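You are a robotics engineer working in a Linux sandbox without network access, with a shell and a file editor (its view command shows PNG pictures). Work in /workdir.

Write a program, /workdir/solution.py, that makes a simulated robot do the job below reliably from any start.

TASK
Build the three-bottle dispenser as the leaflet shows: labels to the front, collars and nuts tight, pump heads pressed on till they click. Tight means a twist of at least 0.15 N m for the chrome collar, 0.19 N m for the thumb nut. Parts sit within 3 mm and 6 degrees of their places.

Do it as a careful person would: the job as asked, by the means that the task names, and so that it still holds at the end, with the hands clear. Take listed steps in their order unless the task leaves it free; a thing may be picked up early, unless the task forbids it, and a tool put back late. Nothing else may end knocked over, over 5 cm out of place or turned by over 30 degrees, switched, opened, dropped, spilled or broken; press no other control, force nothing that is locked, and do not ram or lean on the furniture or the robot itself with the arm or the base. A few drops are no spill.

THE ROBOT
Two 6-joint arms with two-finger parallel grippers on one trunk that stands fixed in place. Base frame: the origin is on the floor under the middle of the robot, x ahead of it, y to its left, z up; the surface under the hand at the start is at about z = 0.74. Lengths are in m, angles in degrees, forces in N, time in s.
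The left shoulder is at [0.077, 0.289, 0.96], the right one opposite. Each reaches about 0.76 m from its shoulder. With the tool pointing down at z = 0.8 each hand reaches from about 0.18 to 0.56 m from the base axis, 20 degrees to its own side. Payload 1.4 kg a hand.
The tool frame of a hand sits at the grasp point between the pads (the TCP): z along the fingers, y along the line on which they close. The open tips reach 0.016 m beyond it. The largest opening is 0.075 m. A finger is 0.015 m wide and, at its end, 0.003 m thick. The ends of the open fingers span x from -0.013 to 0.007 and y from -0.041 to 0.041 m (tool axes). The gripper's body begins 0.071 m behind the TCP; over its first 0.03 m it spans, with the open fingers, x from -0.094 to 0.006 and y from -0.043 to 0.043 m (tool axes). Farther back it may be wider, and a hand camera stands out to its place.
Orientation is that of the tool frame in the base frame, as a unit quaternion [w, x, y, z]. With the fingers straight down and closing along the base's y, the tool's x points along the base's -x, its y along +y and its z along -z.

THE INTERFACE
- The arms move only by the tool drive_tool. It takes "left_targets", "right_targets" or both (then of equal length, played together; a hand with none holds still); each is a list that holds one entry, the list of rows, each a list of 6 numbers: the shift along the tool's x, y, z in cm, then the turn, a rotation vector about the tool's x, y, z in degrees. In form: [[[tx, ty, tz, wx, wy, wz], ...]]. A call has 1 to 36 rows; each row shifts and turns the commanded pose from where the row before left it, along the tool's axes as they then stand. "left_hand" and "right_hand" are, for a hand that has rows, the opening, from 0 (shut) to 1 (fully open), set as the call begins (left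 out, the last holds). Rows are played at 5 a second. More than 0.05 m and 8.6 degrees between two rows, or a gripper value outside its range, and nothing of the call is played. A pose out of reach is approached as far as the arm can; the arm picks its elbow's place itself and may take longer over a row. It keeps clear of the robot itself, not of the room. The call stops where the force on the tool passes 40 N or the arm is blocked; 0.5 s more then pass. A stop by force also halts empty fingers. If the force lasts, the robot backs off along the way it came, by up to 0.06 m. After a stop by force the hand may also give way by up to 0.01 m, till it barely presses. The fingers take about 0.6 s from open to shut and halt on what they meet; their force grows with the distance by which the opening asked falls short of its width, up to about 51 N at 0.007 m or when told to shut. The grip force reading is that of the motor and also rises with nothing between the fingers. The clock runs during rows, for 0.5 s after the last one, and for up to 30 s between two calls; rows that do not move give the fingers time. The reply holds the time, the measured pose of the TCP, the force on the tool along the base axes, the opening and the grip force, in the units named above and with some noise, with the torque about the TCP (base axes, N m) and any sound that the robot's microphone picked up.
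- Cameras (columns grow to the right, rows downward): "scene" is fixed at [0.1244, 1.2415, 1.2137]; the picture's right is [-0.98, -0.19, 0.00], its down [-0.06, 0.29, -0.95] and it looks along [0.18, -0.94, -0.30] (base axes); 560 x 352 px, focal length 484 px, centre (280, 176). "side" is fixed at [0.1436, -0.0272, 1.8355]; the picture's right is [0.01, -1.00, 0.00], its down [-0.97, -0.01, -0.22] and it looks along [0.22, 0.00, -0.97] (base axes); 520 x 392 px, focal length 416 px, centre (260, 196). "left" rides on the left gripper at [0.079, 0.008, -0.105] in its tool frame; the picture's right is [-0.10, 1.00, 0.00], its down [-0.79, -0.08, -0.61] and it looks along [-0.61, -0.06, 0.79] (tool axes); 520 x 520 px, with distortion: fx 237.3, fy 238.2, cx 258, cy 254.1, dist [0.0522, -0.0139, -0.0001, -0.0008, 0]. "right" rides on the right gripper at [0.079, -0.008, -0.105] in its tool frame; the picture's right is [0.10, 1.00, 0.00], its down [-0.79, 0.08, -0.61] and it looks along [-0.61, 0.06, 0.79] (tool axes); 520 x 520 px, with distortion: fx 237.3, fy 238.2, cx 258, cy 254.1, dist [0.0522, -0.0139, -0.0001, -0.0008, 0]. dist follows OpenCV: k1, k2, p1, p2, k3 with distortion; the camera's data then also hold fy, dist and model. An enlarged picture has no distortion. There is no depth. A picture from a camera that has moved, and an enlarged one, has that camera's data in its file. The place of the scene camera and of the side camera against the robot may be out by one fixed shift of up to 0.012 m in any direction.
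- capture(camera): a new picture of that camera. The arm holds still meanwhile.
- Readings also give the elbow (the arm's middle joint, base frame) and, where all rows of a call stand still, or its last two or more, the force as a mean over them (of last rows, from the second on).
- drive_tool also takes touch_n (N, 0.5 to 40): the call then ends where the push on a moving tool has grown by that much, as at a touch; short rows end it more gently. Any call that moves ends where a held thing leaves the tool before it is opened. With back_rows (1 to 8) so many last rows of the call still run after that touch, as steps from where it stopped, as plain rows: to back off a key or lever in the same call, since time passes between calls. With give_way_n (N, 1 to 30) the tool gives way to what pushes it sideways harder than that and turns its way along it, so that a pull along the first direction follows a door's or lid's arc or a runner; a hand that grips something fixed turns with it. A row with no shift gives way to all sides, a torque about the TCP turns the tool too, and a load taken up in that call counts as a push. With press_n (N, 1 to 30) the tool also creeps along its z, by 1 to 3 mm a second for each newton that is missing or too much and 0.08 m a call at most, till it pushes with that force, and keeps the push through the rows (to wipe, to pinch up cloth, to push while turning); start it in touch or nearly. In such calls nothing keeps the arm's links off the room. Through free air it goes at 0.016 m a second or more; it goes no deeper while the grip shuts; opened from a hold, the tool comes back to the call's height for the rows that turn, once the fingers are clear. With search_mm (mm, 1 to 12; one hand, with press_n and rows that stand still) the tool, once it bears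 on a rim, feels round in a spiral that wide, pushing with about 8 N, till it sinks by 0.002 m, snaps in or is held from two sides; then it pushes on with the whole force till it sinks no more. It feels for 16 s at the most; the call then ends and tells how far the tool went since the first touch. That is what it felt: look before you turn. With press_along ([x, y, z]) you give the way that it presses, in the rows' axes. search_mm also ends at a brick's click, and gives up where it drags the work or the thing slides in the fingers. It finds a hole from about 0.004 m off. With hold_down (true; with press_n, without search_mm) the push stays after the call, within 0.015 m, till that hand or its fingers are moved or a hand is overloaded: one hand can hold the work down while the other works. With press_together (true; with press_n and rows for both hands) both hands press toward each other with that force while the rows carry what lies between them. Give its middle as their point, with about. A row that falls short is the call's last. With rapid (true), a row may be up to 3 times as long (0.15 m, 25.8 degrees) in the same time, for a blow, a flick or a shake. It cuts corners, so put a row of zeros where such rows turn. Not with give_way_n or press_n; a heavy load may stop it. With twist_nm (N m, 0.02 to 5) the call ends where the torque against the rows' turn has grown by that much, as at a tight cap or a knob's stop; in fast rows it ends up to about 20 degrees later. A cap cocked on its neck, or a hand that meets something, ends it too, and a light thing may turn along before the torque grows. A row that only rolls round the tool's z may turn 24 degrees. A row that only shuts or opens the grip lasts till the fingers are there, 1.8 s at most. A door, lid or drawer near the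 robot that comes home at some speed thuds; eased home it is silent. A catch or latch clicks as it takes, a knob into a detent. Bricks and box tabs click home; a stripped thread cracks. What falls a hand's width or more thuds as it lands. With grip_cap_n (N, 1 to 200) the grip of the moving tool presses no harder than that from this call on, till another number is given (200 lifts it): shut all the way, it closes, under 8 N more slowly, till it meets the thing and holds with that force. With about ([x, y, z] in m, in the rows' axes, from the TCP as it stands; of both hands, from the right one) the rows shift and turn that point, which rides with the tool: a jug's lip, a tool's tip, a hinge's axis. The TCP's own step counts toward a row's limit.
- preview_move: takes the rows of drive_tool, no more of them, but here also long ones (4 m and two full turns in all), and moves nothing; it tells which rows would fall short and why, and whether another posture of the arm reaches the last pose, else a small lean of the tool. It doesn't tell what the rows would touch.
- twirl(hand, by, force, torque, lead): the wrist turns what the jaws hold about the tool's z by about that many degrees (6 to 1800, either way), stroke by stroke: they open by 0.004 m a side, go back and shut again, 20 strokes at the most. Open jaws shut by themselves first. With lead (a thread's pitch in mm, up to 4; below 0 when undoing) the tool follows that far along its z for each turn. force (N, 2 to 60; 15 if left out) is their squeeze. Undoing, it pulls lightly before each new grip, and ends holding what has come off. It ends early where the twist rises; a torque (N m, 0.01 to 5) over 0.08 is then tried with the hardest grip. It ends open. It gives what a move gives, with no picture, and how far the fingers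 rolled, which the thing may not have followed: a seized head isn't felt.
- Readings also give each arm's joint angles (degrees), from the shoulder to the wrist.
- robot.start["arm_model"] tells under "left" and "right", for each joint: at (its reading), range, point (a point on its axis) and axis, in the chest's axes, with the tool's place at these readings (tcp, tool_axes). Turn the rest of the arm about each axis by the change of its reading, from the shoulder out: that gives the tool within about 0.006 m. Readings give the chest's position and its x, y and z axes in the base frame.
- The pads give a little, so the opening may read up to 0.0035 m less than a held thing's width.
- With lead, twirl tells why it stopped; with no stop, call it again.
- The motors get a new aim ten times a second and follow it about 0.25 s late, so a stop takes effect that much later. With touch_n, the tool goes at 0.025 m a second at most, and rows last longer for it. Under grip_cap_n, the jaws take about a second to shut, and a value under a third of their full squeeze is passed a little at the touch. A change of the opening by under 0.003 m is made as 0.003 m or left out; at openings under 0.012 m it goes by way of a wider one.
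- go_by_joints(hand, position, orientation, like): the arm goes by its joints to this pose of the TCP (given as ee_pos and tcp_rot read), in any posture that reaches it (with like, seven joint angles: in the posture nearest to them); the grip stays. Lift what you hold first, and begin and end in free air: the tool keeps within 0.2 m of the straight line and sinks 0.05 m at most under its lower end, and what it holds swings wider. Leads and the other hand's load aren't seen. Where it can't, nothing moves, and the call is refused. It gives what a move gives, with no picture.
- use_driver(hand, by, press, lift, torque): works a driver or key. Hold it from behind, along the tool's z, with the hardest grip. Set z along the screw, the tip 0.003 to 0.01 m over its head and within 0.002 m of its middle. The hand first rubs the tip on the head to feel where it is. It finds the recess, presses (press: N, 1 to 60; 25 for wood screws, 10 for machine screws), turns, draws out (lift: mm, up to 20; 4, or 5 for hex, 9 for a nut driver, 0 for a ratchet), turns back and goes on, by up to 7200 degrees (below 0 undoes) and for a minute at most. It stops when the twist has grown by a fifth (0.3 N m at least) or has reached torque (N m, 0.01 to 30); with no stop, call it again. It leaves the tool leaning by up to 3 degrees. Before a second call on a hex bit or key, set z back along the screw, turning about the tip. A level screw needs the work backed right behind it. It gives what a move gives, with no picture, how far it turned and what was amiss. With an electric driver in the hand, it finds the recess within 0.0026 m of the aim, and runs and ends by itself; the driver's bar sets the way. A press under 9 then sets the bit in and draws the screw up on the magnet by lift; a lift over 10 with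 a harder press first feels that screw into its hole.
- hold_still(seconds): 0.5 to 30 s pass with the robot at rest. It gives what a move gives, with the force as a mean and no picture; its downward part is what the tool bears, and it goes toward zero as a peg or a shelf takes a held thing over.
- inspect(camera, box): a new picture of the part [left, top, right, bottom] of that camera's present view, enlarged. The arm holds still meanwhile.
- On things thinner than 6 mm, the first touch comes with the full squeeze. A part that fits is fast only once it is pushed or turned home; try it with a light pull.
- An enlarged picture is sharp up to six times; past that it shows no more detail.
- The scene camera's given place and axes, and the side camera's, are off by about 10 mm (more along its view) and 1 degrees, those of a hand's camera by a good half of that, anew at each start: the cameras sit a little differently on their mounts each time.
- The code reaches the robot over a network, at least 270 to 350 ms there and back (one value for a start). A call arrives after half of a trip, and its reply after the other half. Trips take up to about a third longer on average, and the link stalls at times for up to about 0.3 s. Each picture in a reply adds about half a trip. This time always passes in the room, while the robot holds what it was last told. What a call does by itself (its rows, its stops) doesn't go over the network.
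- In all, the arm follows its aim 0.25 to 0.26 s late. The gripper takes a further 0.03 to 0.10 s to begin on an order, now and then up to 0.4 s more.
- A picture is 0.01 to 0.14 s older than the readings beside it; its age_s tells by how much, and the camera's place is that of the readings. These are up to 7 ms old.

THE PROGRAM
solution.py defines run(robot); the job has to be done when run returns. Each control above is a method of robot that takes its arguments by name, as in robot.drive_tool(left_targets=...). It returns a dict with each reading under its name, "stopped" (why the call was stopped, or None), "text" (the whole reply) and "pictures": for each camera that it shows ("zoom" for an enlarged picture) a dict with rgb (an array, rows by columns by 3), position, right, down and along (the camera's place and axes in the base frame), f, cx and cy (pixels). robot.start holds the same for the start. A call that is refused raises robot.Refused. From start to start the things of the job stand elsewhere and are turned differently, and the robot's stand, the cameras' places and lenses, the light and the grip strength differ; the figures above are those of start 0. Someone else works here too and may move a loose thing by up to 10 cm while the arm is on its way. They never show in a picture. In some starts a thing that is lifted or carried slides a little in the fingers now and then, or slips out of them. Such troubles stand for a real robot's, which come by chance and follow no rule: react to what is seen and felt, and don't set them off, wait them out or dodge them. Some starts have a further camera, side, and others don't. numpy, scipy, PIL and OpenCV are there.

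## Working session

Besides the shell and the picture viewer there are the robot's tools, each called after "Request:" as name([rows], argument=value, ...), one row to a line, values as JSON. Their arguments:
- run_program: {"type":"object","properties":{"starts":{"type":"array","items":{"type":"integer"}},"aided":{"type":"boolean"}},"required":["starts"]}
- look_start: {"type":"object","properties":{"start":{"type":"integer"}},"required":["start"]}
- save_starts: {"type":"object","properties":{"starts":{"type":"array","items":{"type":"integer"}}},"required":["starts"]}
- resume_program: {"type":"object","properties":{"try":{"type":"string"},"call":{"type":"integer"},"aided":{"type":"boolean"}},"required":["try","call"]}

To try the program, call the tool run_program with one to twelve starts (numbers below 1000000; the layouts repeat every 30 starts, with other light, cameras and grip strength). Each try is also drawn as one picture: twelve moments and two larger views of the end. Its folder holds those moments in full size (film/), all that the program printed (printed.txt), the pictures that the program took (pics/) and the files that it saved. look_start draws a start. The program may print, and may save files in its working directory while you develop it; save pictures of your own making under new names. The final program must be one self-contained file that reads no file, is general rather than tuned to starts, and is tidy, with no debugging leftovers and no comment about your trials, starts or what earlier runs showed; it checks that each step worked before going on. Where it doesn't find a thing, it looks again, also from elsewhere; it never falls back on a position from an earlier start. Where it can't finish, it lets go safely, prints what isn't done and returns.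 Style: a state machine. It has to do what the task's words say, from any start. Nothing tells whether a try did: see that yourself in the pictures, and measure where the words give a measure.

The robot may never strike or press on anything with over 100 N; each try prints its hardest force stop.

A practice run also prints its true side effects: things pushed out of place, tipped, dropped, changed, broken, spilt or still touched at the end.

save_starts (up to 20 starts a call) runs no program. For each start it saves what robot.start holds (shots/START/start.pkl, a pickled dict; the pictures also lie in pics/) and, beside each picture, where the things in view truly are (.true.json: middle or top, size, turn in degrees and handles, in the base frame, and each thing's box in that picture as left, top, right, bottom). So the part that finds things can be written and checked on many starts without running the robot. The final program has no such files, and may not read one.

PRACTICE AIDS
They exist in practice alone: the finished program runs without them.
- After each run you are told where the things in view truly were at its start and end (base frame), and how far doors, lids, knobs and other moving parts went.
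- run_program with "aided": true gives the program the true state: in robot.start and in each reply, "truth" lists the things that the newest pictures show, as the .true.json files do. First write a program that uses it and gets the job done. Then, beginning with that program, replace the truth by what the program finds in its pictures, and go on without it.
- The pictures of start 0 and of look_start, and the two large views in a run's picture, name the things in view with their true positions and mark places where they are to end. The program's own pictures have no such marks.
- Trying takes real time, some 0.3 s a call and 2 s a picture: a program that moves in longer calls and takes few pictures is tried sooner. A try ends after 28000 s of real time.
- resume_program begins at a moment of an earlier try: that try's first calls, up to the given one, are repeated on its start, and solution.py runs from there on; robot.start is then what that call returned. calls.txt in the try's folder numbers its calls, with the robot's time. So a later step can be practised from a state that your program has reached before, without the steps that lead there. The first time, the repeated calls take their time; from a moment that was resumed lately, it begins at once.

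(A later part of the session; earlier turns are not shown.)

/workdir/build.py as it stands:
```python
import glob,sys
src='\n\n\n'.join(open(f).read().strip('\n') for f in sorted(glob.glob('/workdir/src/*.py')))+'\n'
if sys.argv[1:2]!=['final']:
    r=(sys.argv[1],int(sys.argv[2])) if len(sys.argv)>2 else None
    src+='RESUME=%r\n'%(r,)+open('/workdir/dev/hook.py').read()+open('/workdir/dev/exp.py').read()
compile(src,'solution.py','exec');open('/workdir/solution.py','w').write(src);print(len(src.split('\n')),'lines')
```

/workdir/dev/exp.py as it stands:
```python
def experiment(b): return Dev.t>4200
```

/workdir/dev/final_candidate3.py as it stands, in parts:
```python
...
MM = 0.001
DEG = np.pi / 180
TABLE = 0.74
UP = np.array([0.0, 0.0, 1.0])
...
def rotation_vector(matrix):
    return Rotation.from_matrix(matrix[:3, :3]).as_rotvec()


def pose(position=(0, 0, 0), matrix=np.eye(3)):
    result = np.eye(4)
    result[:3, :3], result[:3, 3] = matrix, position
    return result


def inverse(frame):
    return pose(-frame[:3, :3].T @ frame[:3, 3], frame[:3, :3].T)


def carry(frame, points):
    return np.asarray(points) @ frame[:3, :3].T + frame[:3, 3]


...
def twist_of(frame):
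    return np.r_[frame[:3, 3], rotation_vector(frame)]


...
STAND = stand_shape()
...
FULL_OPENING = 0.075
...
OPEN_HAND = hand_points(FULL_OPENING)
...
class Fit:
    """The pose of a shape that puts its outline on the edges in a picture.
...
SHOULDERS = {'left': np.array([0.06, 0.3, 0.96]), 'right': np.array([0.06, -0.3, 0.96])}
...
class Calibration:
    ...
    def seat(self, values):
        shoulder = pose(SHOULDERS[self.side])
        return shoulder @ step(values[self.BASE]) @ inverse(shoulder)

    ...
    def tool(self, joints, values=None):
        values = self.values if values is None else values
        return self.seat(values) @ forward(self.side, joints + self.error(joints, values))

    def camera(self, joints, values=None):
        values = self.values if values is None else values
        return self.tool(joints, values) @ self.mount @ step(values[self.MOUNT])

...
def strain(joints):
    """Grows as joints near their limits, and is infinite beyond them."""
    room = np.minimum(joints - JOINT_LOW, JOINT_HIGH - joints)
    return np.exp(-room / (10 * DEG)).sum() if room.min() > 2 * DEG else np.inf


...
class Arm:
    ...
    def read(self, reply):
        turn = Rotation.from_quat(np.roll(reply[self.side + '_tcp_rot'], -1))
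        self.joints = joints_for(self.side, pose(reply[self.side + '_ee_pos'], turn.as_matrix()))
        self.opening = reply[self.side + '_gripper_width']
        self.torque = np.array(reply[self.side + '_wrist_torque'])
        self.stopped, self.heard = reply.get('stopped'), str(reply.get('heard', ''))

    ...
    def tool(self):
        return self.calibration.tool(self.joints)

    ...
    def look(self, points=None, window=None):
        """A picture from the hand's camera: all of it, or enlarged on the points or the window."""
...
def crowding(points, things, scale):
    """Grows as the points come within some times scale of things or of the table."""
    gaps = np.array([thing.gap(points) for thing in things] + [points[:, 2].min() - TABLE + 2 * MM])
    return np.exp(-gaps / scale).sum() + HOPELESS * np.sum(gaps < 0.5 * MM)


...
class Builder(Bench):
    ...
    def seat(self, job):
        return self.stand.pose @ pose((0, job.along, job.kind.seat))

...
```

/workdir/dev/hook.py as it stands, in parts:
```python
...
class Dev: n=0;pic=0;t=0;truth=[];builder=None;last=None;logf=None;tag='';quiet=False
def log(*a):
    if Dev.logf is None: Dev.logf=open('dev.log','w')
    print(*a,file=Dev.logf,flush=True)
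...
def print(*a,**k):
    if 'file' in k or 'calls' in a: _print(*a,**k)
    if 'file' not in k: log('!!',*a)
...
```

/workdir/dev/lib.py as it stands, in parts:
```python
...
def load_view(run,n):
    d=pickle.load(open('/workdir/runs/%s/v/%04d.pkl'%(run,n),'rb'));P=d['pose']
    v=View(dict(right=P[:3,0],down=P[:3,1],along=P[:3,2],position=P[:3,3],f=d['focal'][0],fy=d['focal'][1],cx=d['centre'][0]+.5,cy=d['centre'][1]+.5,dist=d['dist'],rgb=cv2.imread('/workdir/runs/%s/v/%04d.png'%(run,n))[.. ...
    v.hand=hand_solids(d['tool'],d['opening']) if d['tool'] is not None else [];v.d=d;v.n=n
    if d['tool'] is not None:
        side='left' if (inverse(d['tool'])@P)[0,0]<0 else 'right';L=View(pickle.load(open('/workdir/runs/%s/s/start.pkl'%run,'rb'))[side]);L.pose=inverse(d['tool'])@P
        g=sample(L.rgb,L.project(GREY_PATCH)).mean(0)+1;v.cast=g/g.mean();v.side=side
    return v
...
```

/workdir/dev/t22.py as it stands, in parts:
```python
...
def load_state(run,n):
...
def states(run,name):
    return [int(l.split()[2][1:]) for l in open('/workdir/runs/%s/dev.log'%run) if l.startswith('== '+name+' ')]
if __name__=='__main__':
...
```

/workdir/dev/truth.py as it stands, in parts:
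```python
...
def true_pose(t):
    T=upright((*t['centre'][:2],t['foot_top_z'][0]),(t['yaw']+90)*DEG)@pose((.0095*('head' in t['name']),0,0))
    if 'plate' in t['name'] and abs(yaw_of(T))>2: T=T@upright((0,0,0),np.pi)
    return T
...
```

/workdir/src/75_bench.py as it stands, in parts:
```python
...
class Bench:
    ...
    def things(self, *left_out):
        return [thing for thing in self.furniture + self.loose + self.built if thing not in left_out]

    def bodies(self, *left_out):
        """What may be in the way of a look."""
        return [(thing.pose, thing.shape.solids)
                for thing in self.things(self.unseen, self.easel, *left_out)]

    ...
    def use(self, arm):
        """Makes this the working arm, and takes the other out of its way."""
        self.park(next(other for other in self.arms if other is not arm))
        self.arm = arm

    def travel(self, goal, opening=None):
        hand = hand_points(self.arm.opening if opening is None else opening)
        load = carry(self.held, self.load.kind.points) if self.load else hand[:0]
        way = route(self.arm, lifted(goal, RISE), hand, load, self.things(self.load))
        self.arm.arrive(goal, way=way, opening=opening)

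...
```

```bash
cd /workdir && sed -n 60,196p src/30_vision.py
```

```text
        """Pixels to the metre at that point."""
        return self.focal[0] / max(carry(inverse(self.pose), point)[2], 0.02)


class Edges:
    """What a picture shows across the outline of a shape at a given pose."""

    def __init__(self, view, shape, frame, pivot, others, reach):
        local = shape.outline(carry(inverse(frame), view.pose[:3, 3]))
        points, along = carry(frame, local[:, :3]), local[:, 3:] @ frame[:3, :3].T
        seen = view.sees(points, others)
        self.share = seen.mean()
        self.local, points, along = local[seen, :3], points[seen], along[seen]
        self.pixels = view.project(points)
        slopes = np.stack([view.project(points + axis * 1e-5) - self.pixels
                           for axis in np.eye(3)], -1) / 1e-5
        tangent = np.einsum('nij,nj->ni', slopes, along)
        tangent /= np.linalg.norm(tangent, axis=1, keepdims=True) + 1e-9
        normal = tangent[:, ::-1] * [1, -1]
        push = np.einsum('ni,nij->nj', normal, slopes)
        self.jacobian = np.c_[push, np.cross(points - pivot, push)]
        self.noise = np.hypot(0.35, 0.12 * MM * np.linalg.norm(push, axis=1))
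        self.offsets = np.arange(-int(reach) - 2, int(reach) + 2.1, 0.5)
        across = self.pixels[:, None] + self.offsets[:, None] * normal[:, None]
        profile = sum(sample(view.light, across + side * tangent[:, None])
                      for side in (-1.5, 0, 1.5)) / 3
        self.offsets = self.offsets[2:-2]
        change = profile[:, 4:] - profile[:, :-4]
        self.slope = np.linalg.norm(change, axis=2)
        self.contrast = np.linalg.norm(change / (profile[:, 4:] + profile[:, :-4] + 0.03), axis=2)

    def scores(self, twists, slack):
        """How well the outline would lie on edges after each of these small moves."""
        strength = (self.contrast / (self.contrast + 0.15)).astype(np.float32)
        strength = cv2.dilate(strength, np.ones((1, 2 * int(slack) + 1)))
        strength = cv2.GaussianBlur(strength, (4 * int(slack) + 3, 1), 0)
        index = np.round((twists @ self.jacobian.T - self.offsets[0]) * 2).astype(int)
        index = np.clip(index, 0, len(self.offsets) - 1)
        return strength[np.arange(len(strength)), index].sum(1)

    def nearest(self, reach):
        """For each point, the offset of the edge beside it and whether it is distinct."""
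        slope = self.slope
        peak = (slope[:, 1:-1] >= slope[:, :-2]) & (slope[:, 1:-1] > slope[:, 2:])
        merit = peak * np.sqrt(self.contrast[:, 1:-1]) * np.exp(
            -0.5 * (self.offsets[1:-1] / reach) ** 2)
        rows, best = np.arange(len(slope)), merit.argmax(1) + 1
        before, top, after = (slope[rows, best + shift] for shift in (-1, 0, 1))
        offset = self.offsets[best] + 0.25 * (before - after) / np.minimum(
            before - 2 * top + after, -1e-9)
        return offset, (merit.max(1) > 0) & (self.contrast[rows, best] > 0.045)


class Fit:
    """The pose of a shape that puts its outline on the edges in a picture.

    spread holds, as columns, the moves (shift and turn about the pivot) by which the guess may
    be off, each one standard deviation long. quality is the share of the visible outline that
    found its edge.
    """

    def __init__(self, view, shape, guess, spread, others=(), pivot=None):
        self.view, self.shape, self.guess, self.others = view, shape, guess, others
        self.spread = np.diag(spread) if np.ndim(spread) == 1 else spread
        self.spread = self.spread[:, self.spread.any(0)]
        self.pivot = guess[:3, 3] if pivot is None else pivot
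        self.pose, self.quality, self.share, self.count = guess, 0.0, 0.0, 0
        self.amounts = np.zeros(self.spread.shape[1])
        edges = self.edges(2)
        if len(edges.local) < 12:
            return
        width = np.percentile(np.linalg.norm(edges.jacobian @ self.spread, axis=1), 85)
        self.search(1.5 * width)
        self.search(min(1.5 * width, 9 * np.median(edges.noise)))
        self.refine()

    def edges(self, reach):
        twist = self.spread @ self.amounts
        self.pose = pose(twist[:3]) @ about(self.pivot, twist[3:]) @ self.guess
        return Edges(self.view, self.shape, self.pose, self.pivot + twist[:3], self.others, reach)

    def search(self, width):
        """Tries many moves of about this many pixels, and narrows down on the best."""
        edges, size = self.edges(min(2.4 * width + 3, 110)), len(self.amounts)
        slope, random = edges.jacobian @ self.spread, np.random.default_rng(0)
        best, count = np.zeros((1, size)), len(slope)
        if not count:
            return
        for share in (1, 0.35, 0.2, 0.12, 0.07):
            scatter = np.linalg.cholesky(np.linalg.inv(
                2 * slope.T @ slope / count / (share * width) ** 2 + np.eye(size) / 4))
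            pool = np.repeat(best, 1000 // len(best), 0)
            pool += random.normal(size=pool.shape) @ scatter.T * random.random((len(pool), 1))
            score = edges.scores(pool @ self.spread.T, 0.3 * share * width) / count
            score -= 0.004 * ((pool + self.amounts) ** 2).sum(1)
            best = pool[np.argsort(-score)[:25]]
        self.amounts = self.amounts + best[0]

    def refine(self):
        for loose in (6, 4, 3, 2, 1.5, 1.5):
            edges = self.edges(12)
            if len(edges.local) < 12:
                self.quality = 0.0
                return
            offset, distinct = edges.nearest(1 + loose * np.median(edges.noise))
            slope = edges.jacobian @ self.spread
            change = np.zeros(len(self.amounts))
            for _ in range(4):
                miss = (offset - slope @ change) / edges.noise
                weight = distinct / edges.noise ** 2 / (1 + (miss / loose) ** 2) ** 2 / 4
                normal = slope.T @ (weight[:, None] * slope) + np.eye(len(change))
                change = np.linalg.solve(normal, slope.T @ (weight * offset) - self.amounts)
            self.amounts = self.amounts + change
        self.information = edges.jacobian.T @ (weight[:, None] * edges.jacobian)
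        self.matched = distinct & (np.abs(miss) < 2.5)
        self.local, self.share = edges.local, edges.share
        self.quality, self.count = self.matched.mean(), self.matched.sum()
        self.twist = self.spread @ self.amounts
        self.edges(2)


def fingertip(light, expected, inward, scale):
    """The pixel of a fingertip's inner corner, or None if it does not stand out clearly."""
    reach, fine = int(16 * MM * scale), 8
    corner = np.maximum(expected.round().astype(int) - reach, 0)
    patch = light[corner[1]:corner[1] + 2 * reach, corner[0]:corner[0] + 2 * reach]
    patch = cv2.resize(patch, None, fx=fine, fy=fine, interpolation=cv2.INTER_CUBIC)
    dark, bright = np.percentile(patch[-fine:], 5), np.median(patch)
    labels = cv2.connectedComponents((patch < 0.6 * dark + 0.4 * bright).astype(np.uint8))[1]
    rows, columns = np.nonzero(labels == labels[-1, patch[-1].argmin()])
    across = columns[rows == rows.min() + int(1.5 * MM * scale * fine)]
    if rows.min() == 0 or not len(across) or not 3.2 < np.ptp(across) / fine / scale / MM < 5:
        return None
    edge = inward * ((inward * across).max() + 0.5)
    return corner + (np.array([edge + 0.5, rows.min()]) / fine - 0.5)
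```

```bash
cd /workdir && cat > dev/exp_stretch.py <<'E'
def stretched(b,a,j1,j3,rnd):
    best=None;target=carry(b.stand.pose,UP*.03)
    for _ in range(2500):
        q=np.array([j1,rnd.uniform(15,65),j3,0,rnd.uniform(-25,25),rnd.uniform(-95,95)])*DEG
        q[3]=np.pi-rnd.uniform(0,35)*DEG-q[1]-q[2]
        if strain(q)>2: continue
        T=a.calibration.tool(q)
        if not .13<T[2,3]-TABLE<.24: continue
        p=carry(inverse(a.calibration.camera(q)),target);c=np.linalg.norm(p[:2]/abs(p[2])-(0,-.1))+9*(p[2]<0)+2*(T[2,3]-TABLE)+.3*strain(q)
        if (best is None or c<best[0]) and crowding(carry(T,OPEN_HAND),b.things(),15*MM)<.15: best=(c,T)
    return best
def experiment(b):
    if b.state!='choose': return False
    rnd=np.random.default_rng(0);log('STRETCH',Dev.n)
    for a in b.arms:
        b.use(a);s=1 if a.side=='right' else -1
        for j1,j3s in ((55,(70,56,46,38,32)),(35,(32,38,46,56,70)),(15,(70,56,46,38,32))):
            for j3 in j3s:
                t=stretched(b,a,s*j1,j3,rnd)
                if t is None or t[0]>2.2: log('skip',a.side,j1,j3);continue
                try: b.travel(t[1],FULL_OPENING)
                except Trouble as e: log('trouble',e);continue
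                v=a.look();log('VIEW',v.n,a.side,*a.joints)
    return True
E
cp dev/exp_stretch.py dev/exp.py && python3 build.py && cat > dev/t64.py <<'E'
exec(open('/workdir/dev/t22.py').read().split("if __name__")[0])
exec(open('/workdir/dev/exp_stretch.py').read())
run='033_start72';b=load_state(run,states(run,'approach')[0]);rnd=np.random.default_rng(0)
for a in b.arms:
  for j1 in (55,35,15):
    t0=time.time();print(a.side,j1,[(lambda t:t and round(t[0],1))(stretched(b,a,(1 if a.side=='right' else -1)*j1,j3,rnd)) for j3 in (70,46,32)],time.time()-t0)
E
python3 dev/t64.py
```

```text
2397 lines
left 55 [np.float64(0.5), np.float64(0.8), np.float64(1.1)] 1.0367512702941895
left 35 [np.float64(0.4), np.float64(0.8), np.float64(1.1)] 0.9628148078918457
left 15 [np.float64(0.6), np.float64(0.8), np.float64(1.1)] 0.9115655422210693
right 55 [np.float64(0.3), np.float64(0.5), np.float64(0.7)] 0.9435679912567139
right 35 [np.float64(0.3), np.float64(0.5), np.float64(0.7)] 0.9503815174102783
right 15 [np.float64(0.5), np.float64(0.7), np.float64(1.1)] 0.9629414081573486
```

Request:
run_program(starts=[72,67,62,76], aided=true)

```text
start 72: the program ran to its end; ended at 448 s after 152 calls; force stops 0; side effects: none; picture: runs/037_start72/film.png
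truly, at the start (base frame, m): square shampoo bottle middle [0.309, 0.365, 0.789], turned -53.0 degrees; white pump middle [0.55, -0.202, 0.795], turned -90.0 degrees; square body wash bottle middle [0.317, 0.451, 0.789], turned -126.0 degrees; white pump middle [0.55, -0.25, 0.795], turned -90.0 degrees; square hand soap bottle middle [0.366, 0.257, 0.789], turned 46.0 degrees; white pump middle [0.55, -0.298, 0.795], turned -90.0 degrees; locking plate middle [0.532, 0.348, 0.754], turned -91.0 degrees; chrome collar middle [0.414, -0.133, 0.747], turned -110.0 degrees; pump head middle [0.338, -0.178, 0.75], turned -51.0 degrees; chrome collar middle [0.478, -0.239, 0.747], turned -123.0 degrees; pump head middle [0.372, -0.255, 0.75], turned -95.0 degrees; chrome collar middle [0.394, -0.368, 0.747], turned -71.0 degrees; pump head middle [0.401, -0.309, 0.75], turned -89.0 degrees; thumb nut middle [0.332, -0.092, 0.747], turned 116.0 degrees; thumb nut middle [0.296, -0.311, 0.747], turned -72.0 degrees; dispenser stand middle [0.42, 0.05, 0.795], turned -90.0 degrees
truly, at the end (base frame, m): square shampoo bottle middle [0.309, 0.365, 0.789], turned -53.0 degrees; white pump middle [0.55, -0.202, 0.795], turned -90.0 degrees; square body wash bottle middle [0.317, 0.451, 0.789], turned -126.0 degrees; white pump middle [0.55, -0.25, 0.795], turned -90.0 degrees; square hand soap bottle middle [0.366, 0.257, 0.789], turned 46.0 degrees; white pump middle [0.55, -0.298, 0.795], turned -90.0 degrees; locking plate middle [0.532, 0.348, 0.754], turned -91.0 degrees; chrome collar middle [0.414, -0.133, 0.747], turned -110.0 degrees; pump head middle [0.338, -0.178, 0.75], turned -51.0 degrees; chrome collar middle [0.478, -0.239, 0.747], turned -123.0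 degrees; pump head middle [0.372, -0.255, 0.75], turned -95.0 degrees; chrome collar middle [0.394, -0.368, 0.747], turned -71.0 degrees; pump head middle [0.401, -0.309, 0.75], turned -89.0 degrees; thumb nut middle [0.332, -0.092, 0.747], turned 116.0 degrees; thumb nut middle [0.296, -0.311, 0.747], turned -72.0 degrees; dispenser stand middle [0.42, 0.05, 0.795], turned -90.0 degrees
calls 152 time 447.8 real 310

start 67: the program ran to its end; ended at 342 s after 131 calls; force stops 0; side effects: none; picture: runs/037_start67/film.png
truly, at the start (base frame, m): square shampoo bottle middle [0.324, 0.174, 0.789], turned -56.0 degrees; white pump middle [0.6, -0.252, 0.795], turned -90.0 degrees; square body wash bottle middle [0.32, 0.376, 0.789], turned 123.0 degrees; white pump middle [0.6, -0.3, 0.795], turned -90.0 degrees; square hand soap bottle middle [0.451, 0.255, 0.789], turned -101.0 degrees; white pump middle [0.6, -0.348, 0.795], turned -90.0 degrees; locking plate middle [0.581, 0.296, 0.754], turned -90.0 degrees; chrome collar middle [0.533, -0.222, 0.747], turned -90.0 degrees; pump head middle [0.333, -0.124, 0.75], turned -135.0 degrees; chrome collar middle [0.43, -0.211, 0.747], turned -100.0 degrees; pump head middle [0.36, -0.245, 0.75], turned -101.0 degrees; chrome collar middle [0.442, -0.382, 0.747], turned 28.0 degrees; pump head middle [0.426, -0.304, 0.75], turned -107.0 degrees; thumb nut middle [0.349, -0.191, 0.747], turned -116.0 degrees; thumb nut middle [0.307, -0.353, 0.747], turned -106.0 degrees; dispenser stand middle [0.47, 0.0, 0.795], turned -90.0 degrees
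truly, at the end (base frame, m): square shampoo bottle middle [0.324, 0.174, 0.789], turned -56.0 degrees; white pump middle [0.6, -0.252, 0.795], turned -90.0 degrees; square body wash bottle middle [0.32, 0.376, 0.789], turned 123.0 degrees; white pump middle [0.6, -0.3, 0.795], turned -90.0 degrees; square hand soap bottle middle [0.451, 0.255, 0.789], turned -101.0 degrees; white pump middle [0.6, -0.348, 0.795], turned -90.0 degrees; locking plate middle [0.581, 0.296, 0.754], turned -90.0 degrees; chrome collar middle [0.533, -0.222, 0.747], turned -90.0 degrees; pump head middle [0.333, -0.124, 0.75], turned -135.0 degrees; chrome collar middle [0.43, -0.211, 0.747], turned -100.0 degrees; pump head middle [0.36, -0.245, 0.75], turned -101.0 degrees; chrome collar middle [0.442, -0.382, 0.747], turned 28.0 degrees; pump head middle [0.426, -0.304, 0.75], turned -107.0 degrees; thumb nut middle [0.349, -0.191, 0.747], turned -116.0 degrees; thumb nut middle [0.307, -0.353, 0.747], turned -106.0 degrees; dispenser stand middle [0.47, 0.0, 0.795], turned -90.0 degrees
calls 131 time 341.6 real 231

start 62: the program ran to its end; ended at 378 s after 132 calls; force stops 0; side effects: none; picture: runs/037_start62/film.png
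truly, at the start (base frame, m): square shampoo bottle middle [0.543, 0.327, 0.789], turned -37.0 degrees; white pump middle [0.65, -0.202, 0.795], turned -90.0 degrees; square body wash bottle middle [0.534, 0.407, 0.789], turned 22.0 degrees; white pump middle [0.65, -0.25, 0.795], turned -90.0 degrees; square hand soap bottle middle [0.556, 0.236, 0.789], turned -55.0 degrees; white pump middle [0.65, -0.298, 0.795], turned -90.0 degrees; locking plate middle [0.63, 0.35, 0.754], turned -90.0 degrees; chrome collar middle [0.534, -0.186, 0.747], turned -35.0 degrees; pump head middle [0.376, -0.049, 0.75], turned -92.0 degrees; chrome collar middle [0.454, -0.282, 0.747], turned -60.0 degrees; pump head middle [0.43, -0.157, 0.75], turned -127.0 degrees; chrome collar middle [0.575, -0.282, 0.747], turned -106.0 degrees; pump head middle [0.477, -0.345, 0.75], turned -71.0 degrees; thumb nut middle [0.38, -0.245, 0.747], turned -122.0 degrees; thumb nut middle [0.384, -0.302, 0.747], turned 48.0 degrees
truly, at the end (base frame, m): square shampoo bottle middle [0.543, 0.327, 0.789], turned -37.0 degrees; white pump middle [0.65, -0.202, 0.795], turned -90.0 degrees; square body wash bottle middle [0.534, 0.407, 0.789], turned 22.0 degrees; white pump middle [0.65, -0.25, 0.795], turned -90.0 degrees; square hand soap bottle middle [0.556, 0.236, 0.789], turned -55.0 degrees; white pump middle [0.65, -0.298, 0.795], turned -90.0 degrees; locking plate middle [0.63, 0.35, 0.754], turned -90.0 degrees; chrome collar middle [0.534, -0.186, 0.747], turned -35.0 degrees; pump head middle [0.376, -0.049, 0.75], turned -92.0 degrees; chrome collar middle [0.454, -0.282, 0.747], turned -60.0 degrees; pump head middle [0.43, -0.157, 0.75], turned -127.0 degrees; chrome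 collar middle [0.575, -0.282, 0.747], turned -106.0 degrees; pump head middle [0.477, -0.345, 0.75], turned -71.0 degrees; thumb nut middle [0.38, -0.245, 0.747], turned -122.0 degrees; thumb nut middle [0.384, -0.302, 0.747], turned 48.0 degrees; dispenser stand middle [0.52, 0.05, 0.795], turned -90.0 degrees
calls 132 time 377.2 real 249

start 76: the program ran to its end; ended at 348 s after 130 calls; force stops 0; side effects: none; picture: runs/037_start76/film.png
truly, at the start (base frame, m): square shampoo bottle middle [0.284, 0.297, 0.789], turned 91.0 degrees; white pump middle [0.55, -0.252, 0.795], turned -90.0 degrees; square body wash bottle middle [0.333, 0.397, 0.789], turned 13.0 degrees; white pump middle [0.55, -0.3, 0.795], turned -90.0 degrees; square hand soap bottle middle [0.311, 0.202, 0.789], turned -109.0 degrees; white pump middle [0.55, -0.348, 0.795], turned -90.0 degrees; locking plate middle [0.53, 0.3, 0.754], turned -90.0 degrees; chrome collar middle [0.582, -0.189, 0.747], turned -98.0 degrees; pump head middle [0.31, -0.111, 0.75], turned -110.0 degrees; chrome collar middle [0.48, -0.194, 0.747], turned -87.0 degrees; pump head middle [0.395, -0.276, 0.75], turned -114.0 degrees; chrome collar middle [0.475, -0.396, 0.747], turned -61.0 degrees; pump head middle [0.341, -0.36, 0.75], turned -44.0 degrees; thumb nut middle [0.288, -0.17, 0.747], turned -166.0 degrees; thumb nut middle [0.252, -0.265, 0.747], turned -97.0 degrees; dispenser stand middle [0.42, 0.0, 0.795], turned -90.0 degrees
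truly, at the end (base frame, m): square shampoo bottle middle [0.284, 0.297, 0.789], turned 91.0 degrees; white pump middle [0.55, -0.252, 0.795], turned -90.0 degrees; square body wash bottle middle [0.333, 0.397, 0.789], turned 13.0 degrees; white pump middle [0.55, -0.3, 0.795], turned -90.0 degrees; square hand soap bottle middle [0.311, 0.202, 0.789], turned -109.0 degrees; white pump middle [0.55, -0.348, 0.795], turned -90.0 degrees; locking plate middle [0.53, 0.3, 0.754], turned -90.0 degrees; chrome collar middle [0.582, -0.189, 0.747], turned -98.0 degrees; pump head middle [0.31, -0.111, 0.75], turned -110.0 degrees; chrome collar middle [0.48, -0.194, 0.747], turned -87.0 degrees; pump head middle [0.395, -0.276, 0.75], turned -114.0 degrees; chrome collar middle [0.475, -0.396, 0.747], turned -61.0 degrees; pump head middle [0.341, -0.36, 0.75], turned -44.0 degrees; thumb nut middle [0.288, -0.17, 0.747], turned -166.0 degrees; thumb nut middle [0.252, -0.265, 0.747], turned -97.0 degrees; dispenser stand middle [0.42, 0.0, 0.795], turned -90.0 degrees
calls 130 time 347.5 real 232
```

```bash
cd /workdir && cat > dev/t65.py <<'E'
exec(open('/workdir/dev/t22.py').read().split("if __name__")[0])
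U=np.repeat([MM,DEG],3);np.set_printoptions(precision=1)
for run in sys.argv[1:]:
    L=open('/workdir/runs/%s/dev.log'%run).read().split('\n');n0=int([l for l in L if l.startswith('STRETCH')][0].split()[1]);b=load_state(run,n0);rows=[]
    tr=[t for t in load_view(run,int([l for l in L if l.startswith('VIEW')][0].split()[1])).d['truth'] if 'stand' in t['name']][0]
    W=true_pose(tr)@inverse(b.stand.pose)
    print(run)
    for a in b.arms:
        c=a.calibration;print(' ',a.side,'offs',c.values[:6]/DEG,'true base shift',(carry(W@c.seat(c.values),SHOULDERS[a.side])-SHOULDERS[a.side])/MM,rotation_vector(W@c.seat(c.values))/DEG)
    for l in L:
        if not l.startswith('VIEW'): continue
        n=int(l.split()[1]);q=np.array(l.split()[3:],float);v=load_view(run,n);P=v.d['tool'][:3,3]
        fs=[Fit(v,STAND,pose((x*MM,0,0))@b.stand.pose,np.array([4*MM]*3+[.3*DEG]*3),b.bodies(b.stand),P) for x in (-10,0,10,20)]
        f=max(fs,key=lambda f:f.quality*f.count)
        f=Fit(v,STAND,pose(f.pose[:3,3],b.stand.pose[:3,:3]),np.array([3*MM]*3+[.3*DEG]*3),b.bodies(b.stand),P)
        tw=twist_of(pose(-P)@f.pose@inverse(b.stand.pose)@pose(P));print('  ',n,v.side[0],(q/DEG).round().astype(int),'q%.2f'%f.quality,f.count,(tw/U).round(1));rows.append((v.side,q,tw,f.quality,n))
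    pickle.dump(rows,open('/workdir/runs/%s/stretch.pkl'%run,'wb'))
E
python3 dev/t65.py 037_start72 037_start67 > /tmp/a.txt & python3 dev/t65.py 037_start62 037_start76 > /tmp/b.txt; wait; cat /tmp/a.txt /tmp/b.txt
```

```text
037_start72
  left offs [-0.1  0.2 -0.8 -1.3  0.8 -0.8] true base shift [-9.2  3.  -1.3] [ 0.2 -0.3  0.1]
  right offs [-0.1  0.3  0.1  4.6  2.3 -0.4] true base shift [16.9  4.  -3.5] [-0.  -0.6 -0. ]
   92 l [-55  38  70  69 -20 -92] q0.73 289 [ 0.3  0.4 -0.5 -0.  -0.  -0. ]
   94 l [-55  49  57  73 -12 -84] q0.73 238 [-0.3  0.1  0.2 -0.2  0.  -0.1]
   96 l [-55  55  45  78 -16 -87] q0.74 299 [-0.1  0.7 -0.5 -0.1 -0.   0. ]
   98 l [-55  57  39  81 -18 -81] q0.74 338 [-0.3  0.7  0.5 -0.2 -0.1 -0. ]
   100 l [-55  62  32  80 -10 -95] q0.76 218 [-0.6 -0.   0.7 -0.2 -0.  -0. ]
   102 l [-35  66  30  81  -6  71] q0.72 171 [-0.9  2.   0.9 -0.  -0.2  0.1]
   104 l [-35  59  39  78  -5 -68] q0.71 312 [-0.4  0.7  0.  -0.2 -0.2 -0.1]
   106 l [-35  57  45  75   3 -90] q0.94 343 [-0.7  0.   0.5 -0.2 -0.1 -0. ]
   108 l [-35  50  56  71  -3 -87] q0.76 284 [-0.6  0.3  0.  -0.2 -0.2 -0. ]
   110 l [-35  43  70  66   4  35] q0.88 227 [-1.  -0.2 -0.1  0.1 -0.1 -0. ]
   112 l [-15  39  69  69  13  86] q0.85 314 [ 0.2  1.3 -1.1 -0.1  0.1  0.1]
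   114 l [-15  51  56  69  20  88] q0.83 293 [-0.1  1.3 -1.5 -0.1  0.1  0.1]
   116 l [-15  54  46  80  17  79] q0.76 266 [-0.5  0.6 -0.4 -0.1  0.  -0. ]
   118 l [-15  60  37  81  19  92] q0.81 285 [ 0.1  1.1  0.8 -0.1 -0.1  0. ]
   120 l [-15  62  33  79   9  81] q0.80 198 [-0.5  1.5 -0.  -0.1 -0.   0.1]
   123 r [ 54  45  70  53  19 -69] q0.72 172 [-1.8 -0.4 -1.4 -0.1  0.2  0. ]
   125 r [ 55  52  56  68  15 -79] q0.79 176 [-2.5 -0.1 -1.5 -0.2  0.   0. ]
   127 r [ 55  57  47  74  16 -65] q0.78 180 [ 4.8 -1.4  1.2 -0.3 -0.  -0.3]
   129 r [55 62 37 78 18  1] q0.77 262 [12.2 -2.7  2.4  0.3 -0.2 -0.7]
   131 r [ 55  64  32  81  17 -78] q0.78 179 [17.  -4.3  2.7 -0.2 -0.1 -0.9]
   134 r [ 35  64  33  77 -20  73] q0.69 257 [20.9 -4.3  3.8  0.3 -0.6 -1.2]
   136 r [ 35  62  38  76 -20  43] q0.73 311 [16.4 -3.   2.3  0.4 -0.4 -0.9]
   138 r [ 35  58  46  75 -22  58] q0.73 249 [11.9 -2.1  2.2  0.2 -0.2 -0.7]
   140 r [ 35  49  56  67 -18 -17] q0.87 249 [ 5.1 -1.2  1.  -0.1 -0.  -0.4]
   142 r [ 35  45  70  58 -19  84] q0.74 239 [-1.2  0.5 -1.  -0.1 -0.1 -0.1]
   144 r [ 15  40  71  69 -23 -83] q0.70 247 [-2.7  0.1 -2.4 -0.1  0.2  0.1]
   146 r [ 15  42  56  74 -22 -72] q0.74 264 [ 2.4 -1.5 -0.5  0.  -0.  -0.2]
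   148 r [ 15  53  47  71 -23 -67] q0.73 197 [ 8.9 -3.8  0.4  0.2 -0.1 -0.5]
   150 r [ 15  60  37  80 -24 -90] q0.73 210 [14.7 -5.7  3.2 -0.  -0.3 -0.6]
   152 r [ 15  59  32  82 -23 -78] q0.70 232 [15.1 -6.4  3.6  0.1 -0.4 -0.9]
037_start67
  left offs [-0.   0.3 -0.   3.1 -0.9 -0.2] true base shift [12.3  2.7 -0.9] [ 0.2 -0.3 -0.7]
  right offs [ 0.1  0.2  0.1  0.5 -0.1  1.6] true base shift [ 2.2 -1.1  0.3] [-0.6 -0.7 -0.2]
   71 l [-55  39  72  62 -20 -74] q0.78 266 [-0.1  0.1 -1.  -0.1  0.1 -0. ]
   73 l [-55  48  55  72 -18 -82] q0.78 257 [-0.7 -0.  -1.2 -0.1  0.1 -0.1]
   75 l [-55  55  46  77 -16 -86] q0.73 227 [-0.3 -0.4  0.  -0.1  0.1  0. ]
   77 l [-55  57  38  81 -18 -81] q0.76 257 [-0.3 -0.4  0.  -0.1 -0.  -0. ]
   79 l [-55  62  33  80 -10 -94] q0.75 205 [-0.1 -0.8  0.2 -0.2  0.   0.1]
   81 l [-35  62  30  83  -3  18] q0.70 242 [ 2.4 -4.4  1.4 -0.  -0.5 -0.6]
   83 l [-35  61  37  74   1  91] q0.91 292 [ 1.6 -3.   1.1 -0.   0.  -0.3]
   85 l [-35  56  46  67   0  65] q0.90 228 [ 0.1 -0.3 -0.5 -0.1  0.2 -0.1]
   87 l [-35  50  56  62  -2  63] q0.88 245 [-0.1  0.3 -1.3 -0.1  0.3 -0. ]
   89 l [-35  43  70  59   6 -71] q0.75 271 [-0.9 -0.3 -0.8  0.  -0.1  0.1]
   91 l [-15  42  69  62  24  91] q0.84 311 [ 0.   0.4 -0.5 -0.  -0.  -0.1]
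   93 l [-15  46  56  69  25  68] q0.87 326 [ 0.2  0.3 -0.8 -0.   0.1 -0.1]
   95 l [-15  53  46  76  24  74] q0.84 311 [ 2.7 -1.4  1.4  0.1 -0.  -0.2]
   97 l [-15  59  39  81  19  86] q0.86 268 [ 3.5 -5.  -0.6 -0.4  0.1 -0.4]
   99 l [-15  63  31  76  19  83] q0.69 180 [ 5.8 -6.4  1.2 -0.4 -0.3 -0.7]
   102 r [55 40 70 67 20 52] q0.80 270 [ 0.5 -0.4 -0.5  0.1  0.2 -0.1]
   104 r [55 50 56 70 25 82] q0.81 292 [ 0.5  0.1  0.3  0.1  0.1 -0. ]
   106 r [55 52 47 81 15 76] q0.79 225 [0.4 0.4 0.5 0.1 0.1 0. ]
   108 r [55 56 38 80 16 87] q0.77 255 [ 1.3  0.7  1.   0.1 -0.  -0.1]
   110 r [55 60 33 83 14 87] q0.81 218 [ 1.1  0.3  1.7  0.2  0.1 -0.1]
   112 r [ 35  62  34  81  -2 -54] q0.75 213 [ 0.  -0.1 -0.6  0.3  0.3  0. ]
   114 r [35 61 37 79 -6 78] q0.78 230 [ 0.   0.   1.2  0.  -0.1 -0.1]
   117 r [ 35  55  47  74   1 -81] q0.83 276 [-0.3 -1.  -1.  -0.   0.3  0. ]
   119 r [ 35  50  57  65  -2 -48] q0.89 272 [-0.4 -0.8  1.   0.1 -0.1  0.1]
   121 r [ 35  40  69  60  -3 -45] q0.91 420 [-1.1 -0.7  0.5 -0.1 -0.  -0. ]
   123 r [ 15  41  71  62 -23 -83] q0.84 303 [-0.9 -0.9  0.5 -0.1 -0.   0.1]
   125 r [ 15  49  56  67 -17 -93] q0.79 244 [-0.9 -0.5 -0.6 -0.1 -0.   0. ]
   127 r [ 15  51  47  78 -19 -94] q0.76 282 [-0.4 -0.1  0.2 -0.   0.   0. ]
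   129 r [ 15  60  37  79 -24 -90] q0.78 274 [-0.3 -0.5  0.6  0.  -0.1  0. ]
   131 r [ 15  58  33  82 -23 -78] q0.83 304 [-0.4  0.2 -0.5  0.   0.1  0. ]
037_start62
  left offs [ 0.   0.   0.4 -3.3 -0.5  0.7] true base shift [-11.6   0.1   2.3] [ 0.2 -0.7 -0.4]
  right offs [ 0.1 -0.1  0.1 -0.3  1.5 -2.8] true base shift [0.2 1.7 1.9] [-0.   0.   0.3]
   71 l [-55  35  73  67 -24 -74] q0.79 305 [ 0.2 -0.   0.3  0.   0.2 -0.1]
   73 l [-55  48  56  72 -18 -81] q0.78 229 [-0.3 -0.4 -0.7  0.   0.2 -0.1]
   75 l [-55  56  46  70 -24 -90] q0.77 222 [-0.2 -0.4 -0.5 -0.   0.1 -0.1]
   77 l [-55  59  38  77 -20 -75] q0.75 294 [-0.2 -0.4  1.2 -0.1  0.2 -0.2]
   79 l [-55  61  32  78 -12 -86] q0.84 152 [-0.1 -0.3  0.4 -0.1  0.1 -0. ]
   82 l [-35  66  30  81 -20  87] q0.87 215 [-0.4 -1.4  0.5 -0.1 -0.  -0.4]
   84 l [-35  61  39  79 -13  50] q0.94 389 [-0.6  0.  -0.5  0.2 -0.2 -0.1]
   86 l [-35  58  44  73 -14  20] q0.79 288 [-0.6  0.5 -1.5  0.1 -0.  -0.2]
   88 l [-35  50  58  64 -13  41] q0.77 326 [-1.   0.2 -1.   0.1 -0.1 -0.1]
   90 l [-35  43  69  58  -9 -45] q0.79 317 [-0.2 -0.6 -1.2  0.1  0.2 -0.1]
   92 l [-15  44  69  53  22  57] q0.88 296 [-0.1  0.3 -1.7 -0.   0.1 -0.1]
   94 l [-15  53  57  70  22 -65] q0.76 304 [-0.4 -0.8 -1.   0.2  0.3 -0. ]
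   96 l [-15  54  45  80  17  78] q0.89 294 [ 0.3 -0.1 -2.  -0.1  0.2 -0.1]
   99 l [-15  61  39  76  24 -91] q0.78 182 [-0.6 -1.8  0.5 -0.1  0.2 -0.4]
   101 l [-15  63  31  79  22  46] q0.81 218 [-3.1 -2.8  3.1  0.  -0.3 -0.3]
   104 r [55 41 70 58 19 80] q0.81 295 [-0.7  0.3 -0.1 -0.   0.2 -0. ]
   106 r [55 50 56 69 24 74] q0.85 309 [-0.7  0.2 -1.  -0.1  0.2  0.1]
   108 r [55 52 46 78 22 62] q0.79 257 [-0.7  1.  -0.6  0.   0.1  0.1]
   110 r [55 61 37 75 22 92] q0.82 284 [-0.5  1.4  0.6  0.1  0.3  0. ]
   112 r [55 59 34 72 24 85] q0.80 299 [-0.1  0.8  0.4  0.1  0.1 -0. ]
   114 r [ 35  62  36  68  -3 -69] q0.82 273 [ 1.  -1.8 -1.9  0.2  0.1  0. ]
   116 r [35 60 37 70 -6 38] q0.75 302 [-0.5  0.2 -1.1  0.2  0.   0.1]
   118 r [35 56 46 65 -9 82] q0.75 256 [-0.9  0.8 -2.3  0.   0.1  0.1]
   120 r [35 49 56 62 -3  2] q0.76 260 [-0.8 -0.7 -1.5  0.  -0.   0.1]
   122 r [35 45 69 48 -8 77] q0.74 254 [-0.7  0.8 -0.2  0.   0.   0. ]
   124 r [ 15  36  72  58 -23 -69] q0.84 282 [ 0.5 -0.6 -1.   0.1  0.   0.2]
   126 r [ 15  48  56  64 -19 -82] q0.90 334 [ 0.1 -1.1 -2.7  0.   0.1  0.1]
   128 r [ 15  54  45  72 -24 -67] q0.87 293 [ 0.2 -0.5 -1.7  0.1  0.   0.1]
   130 r [ 15  60  38  68 -23 -79] q0.91 299 [-0.2 -0.6 -3.3  0.3  0.1  0. ]
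   132 r [ 15  62  34  72 -23 -57] q0.83 193 [-0.3 -0.1 -2.3  0.2 -0.1  0.1]
037_start76
  left offs [-0.3 -0.3  0.2  1.3  2.2 -4.3] true base shift [ 5.5  4.2 -0.9] [ 0.5 -0.2  1. ]
  right offs [-0.4  0.2  0.2  2.2 -0.6  1. ] true base shift [ 8.4 -2.  -0.3] [-0.2 -0.4  0. ]
   71 l [-55  39  72  68 -23 -39] q0.78 299 [ 0.   0.7 -0.3  0.1  0.  -0.1]
   73 l [-55  50  56  73 -22 -38] q0.79 304 [ 0.1  1.  -0.1  0.   0.1 -0.1]
   75 l [-55  59  46  71 -23  52] q0.83 198 [ 0.5  1.   0.6  0.1 -0.   0.1]
   77 l [-55  57  40  80 -18 -74] q0.78 337 [ 0.5  0.8  1.5 -0.2 -0.1 -0.1]
   79 l [-55  65  31  81 -18  40] q0.95 337 [ 0.5  0.9  2.4  0.1 -0.1  0.1]
   81 l [-35  64  32  84   9  -3] q0.75 319 [-0.6  0.1  0.9 -0.1  0.   0. ]
   83 l [-35  61  37  82  12   1] q0.73 289 [-0.4  0.1  1.2 -0.1 -0.   0.1]
   85 l [-35  54  45  77   6  77] q0.86 323 [-0.4  0.3 -0.3 -0.   0.2  0. ]
   87 l [-35  50  56  72   8  95] q0.83 271 [-0.1  0.3  1.   0.1  0.1 -0. ]
   89 l [-35  40  70  64   4  36] q0.89 272 [-0.7  0.7  0.3  0.   0.1  0. ]
   91 l [-15  41  70  69  23  64] q0.86 282 [-0.7  0.5 -1.1 -0.1  0.3  0. ]
   93 l [-15  44  56  75  20  91] q0.77 289 [-0.6  0.4  0.2 -0.1 -0.  -0. ]
   95 l [-15  54  46  80  17  79] q0.75 235 [-0.9  0.1  0.4 -0.1  0.1  0.1]
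   97 l [-15  60  36  82  19  91] q0.80 259 [-0.4  0.3  0.8 -0.1  0.  -0. ]
   99 l [-15  63  31  75  19  83] q0.82 204 [ 0.8  0.4  0.7 -0.1  0.  -0. ]
   102 r [54 40 70 67 20 52] q0.77 312 [-0.5  0.1 -1.   0.1 -0.   0. ]
   104 r [ 55  53  55  69  25 -58] q0.81 238 [-0.7 -0.6 -0.8 -0.3  0.2 -0.2]
   106 r [ 55  55  47  74  24 -76] q0.81 245 [-0.5 -0.6  0.3 -0.1  0.1 -0.2]
   108 r [ 55  59  38  82  23 -86] q0.91 307 [ 0.1 -1.5  0.5 -0.1  0.1 -0.3]
   110 r [ 55  65  30  83  19 -42] q0.92 211 [-0.5  0.4  1.3 -0.3  0.1 -0.1]
   112 r [ 35  61  34  81  -2 -54] q0.77 247 [ 0.8  0.   0.1 -0.   0.4 -0. ]
   114 r [ 35  59  38  80  -7 -53] q0.81 292 [ 0.5  0.1  0.2 -0.1  0.3  0. ]
   116 r [ 35  54  46  75  -5 -84] q0.78 279 [ 0.1 -0.8  0.8 -0.2  0.2 -0. ]
   118 r [ 35  49  55  72  -5 -73] q0.83 311 [-1.  -0.4 -1.3 -0.1  0.4 -0. ]
   120 r [35 43 71 60 -6 37] q0.76 330 [-1.   0.6 -0.8  0.1 -0.  -0.1]
   122 r [ 15  40  70  70 -23 -82] q0.84 309 [-2.   0.3 -1.6  0.1  0.3  0. ]
   124 r [ 15  49  56  67 -17 -94] q0.77 223 [-1.5  0.  -1.  -0.1  0.1 -0. ]
   126 r [ 15  55  47  77 -25 -68] q0.78 234 [-0.8 -0.1  0.2  0.1  0.1  0. ]
   128 r [ 15  60  37  80 -24 -90] q0.79 273 [ 0.   0.4 -0.5 -0.   0.1  0.1]
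   130 r [ 15  59  32  82 -23 -78] q0.74 236 [ 2.   1.4  1.1  0.1 -0.   0.3]
```

```bash
cd /workdir && for r in 033_start61 033_start68 033_start71; do echo "#### $r"; grep -n -B14 "came off" runs/$r/dev.log | cut -c1-210; done | head -75
```

```text
#### 033_start61
811- #614 1446s l n3 [-0.1  0.4 -0. ]  F [-3.6  1.7  0.9] T [-0.17, 0.01, 0.03] w24.8 f57   
812- #615 1448s l n3 [-0.1  0.4 -0. ]  F [-0.9  1.1  0.4] T [-0.27, 0.15, 0.07] w24.8 f57   
813- #616 1449s l n3 [-0.   0.4 -0. ]  F [-3.   1.3  0.9] T [-0.18, 0.05, 0.02] w24.8 f57   
814- #617 1451s l n3 [-0.   0.4 -0. ]  F [-2.2  1.4  0.3] T [-0.22, 0.04, 0.04] w24.8 f57   
815- #618 1452s l n3 [ 0.   0.5 -0. ]  F [-2.6  1.3 -0.4] T [-0.2, -0.02, 0.1] w24.8 f57   
816- #619 1454s l n3 [ 0.   0.5 -0. ]  F [-2.2  1.1  2.4] T [-0.15, 0.03, 0.05] w24.8 f57   
817- #620 1455s l n3 [ 0.1  0.5 -0. ]  F [-2.3  1.4  1. ] T [-0.14, 0.09, 0.04] w24.8 f57   
818- #621 1456s l n3 [ 0.1  0.5 -0. ]  F [-1.5  0.4  0.4] T [-0.03, 0.12, 0.08] w24.8 f57   
819- #622 1458s l n3 [ 0.1  0.4 -0. ]  F [-2.8  0.6  1.1] T [-0.04, -0.14, 0.18] w24.8 f58   
820- #623 1459s l n3 [ 0.1  0.4 -0. ]  F [-2.9  0.4  1.1] T [-0.02, -0.02, 0.25] w24.8 f56   
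821- #624 1463s l n13 [ 0.4 -6.1 -0.7] open=0.504 F [-2.5  2.  -0.6] T [0.0, -0.01, 0.04] w37.6 f0   
822-  v625 nut q0.93 n75 sh0.94 d [ 0.2 -0.9 -0.2  0.   0.   0. ] at [  0.2 115.1  95.5] tilt0.0 yaw30.1 vs truth [ -3.2 -12.5  -0.5] yaw 0 (tilt 0)
823-== screw @625 1463s real2233 nut 116
824- #626 1469s l n20 [-0.2  7.9  2.5] grip=32 twist=0.2 open=0 F [-0.4 -1.1  0.4] T [0.0, 0.02, 0.01] w0.0 f44 in row 19: the held thing left the tool  
825:!! screw: the fingers came off the nut
#### 033_start68
1428- #774 2001s r n3 [0.1 0.3 0. ]  F [0.2 4.5 6.4] T [0.03, 0.02, 0.03] w0.0 f36   
1429- #775 2003s r n3 [0.1 0.3 0. ]  F [-0.3  4.6  5.6] T [0.05, 0.04, 0.03] w0.0 f36   
1430- #776 2004s r n3 [0.1 0.3 0. ]  F [0.1 4.  5.3] T [0.02, 0.04, 0.03] w0.0 f36   
1431- #777 2006s r n3 [0.1 0.3 0. ]  F [0.2 4.7 5.2] T [0.05, 0.08, 0.05] w0.0 f36   
1432- #778 2007s r n3 [0.1 0.3 0. ]  F [0.7 4.6 6.3] T [0.06, 0.07, 0.04] w0.0 f36   
1433- #779 2009s r n3 [0.1 0.3 0. ]  F [0.1 4.5 4.1] T [0.06, 0.05, 0.02] w0.0 f36   
1434- #780 2010s r n3 [0.1 0.3 0. ]  F [0.5 5.1 4.9] T [0.07, 0.1, 0.03] w0.0 f37   
1435- #781 2012s r n3 [0.1 0.3 0. ]  F [0.9 5.  5. ] T [0.07, 0.05, 0.02] w0.0 f36   
1436- #782 2013s r n3 [0.1 0.3 0. ]  F [0.5 4.2 4.5] T [0.05, 0.06, 0.03] w0.0 f36   
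1437- #783 2015s r n3 [0.1 0.3 0. ]  F [-0.1  4.6  3.3] T [0.03, 0.05, 0.06] w0.0 f36   
1438- #784 2019s r n13 [-2.4 -1.9 -2.2] open=0.504 F [-3.7 -0.8 -0.3] T [0.01, -0.01, -0.02] w38.0 f0   
1439-  v785 nut q0.93 n75 sh1.00 d [ 0.9 -3.  -0.1  0.   0.   0. ] at [   0.8 -119.    95.5] tilt0.0 yaw62.5 vs truth [ 2.8 -6.7 -0.5] yaw 0 (tilt 0)
1440-== screw @785 2019s real3074 nut -116
1441- #786 2025s r n22 [4.6 7.9 3.2] grip=32 twist=0.2 open=0 F [-0.5 -0.7  0.3] T [0.04, -0.01, 0.01] w0.0 f40 in row 17: the held thing left the tool  
1442:!! screw: the fingers came off the nut
#### 033_start71
883- #675 1636s r n3 [-0.2  0.3  0. ]  F [-1.   4.6  2.5] T [0.05, 0.08, 0.02] w0.0 f36   
884- #676 1638s r n3 [-0.2  0.3  0. ]  F [-0.8  4.5  3.1] T [0.01, 0.07, 0.01] w0.0 f36   
885- #677 1639s r n3 [-0.2  0.3  0. ]  F [-0.5  4.5  2.9] T [0.01, 0.08, 0.0] w0.0 f36   
886- #678 1641s r n3 [-0.2  0.3  0. ]  F [-0.8  4.8  2.1] T [0.03, 0.04, -0.01] w0.0 f36   
887- #679 1642s r n3 [-0.2  0.4  0. ]  F [-0.   5.   2.7] T [0.03, 0.04, 0.03] w0.0 f36   
888- #680 1644s r n3 [-0.2  0.4  0. ]  F [-0.7  4.7  2.3] T [0.02, 0.07, 0.01] w0.0 f36   
889- #681 1645s r n3 [-0.2  0.4  0. ]  F [-0.   4.7  3.3] T [0.01, 0.06, 0.05] w0.0 f36   
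890- #682 1647s r n3 [-0.2  0.4  0. ]  F [0.2 4.8 3.1] T [0.01, 0.07, 0.0] w0.0 f36   
891- #683 1648s r n3 [-0.2  0.4  0. ]  F [0.5 4.5 1.3] T [0.06, 0.06, 0.04] w0.0 f36   
892- #684 1650s r n3 [-0.2  0.4  0. ]  F [0.7 4.7 3.1] T [0.05, 0.08, 0.05] w0.0 f36   
893- #685 1653s r n13 [ 7.  -8.1  2.5] open=0.504 F [-3.7 -1.7 -0.5] T [0.05, 0.04, 0.0] w38.0 f0   
894-  v686 nut q0.40 n29 sh0.90 d [ 5.4  0.4 -2.1  0.   0.   0. ] at [   5.4 -115.7   93.6] tilt0.0 yaw76.1 vs truth [10.3  0.7 -2.4] yaw 0 (tilt 0)
895-== screw @686 1653s real2628 nut -116
896- #687 1660s r n29 [-11.2   9.    0.8] grip=32 twist=0.2 open=0 F [ 0.9 -2.4  0. ] T [-0.02, -0.03, 0.0] w0.0 f41 in row 24: the held thing left the tool  
897:!! screw: the fingers came off the nut
```

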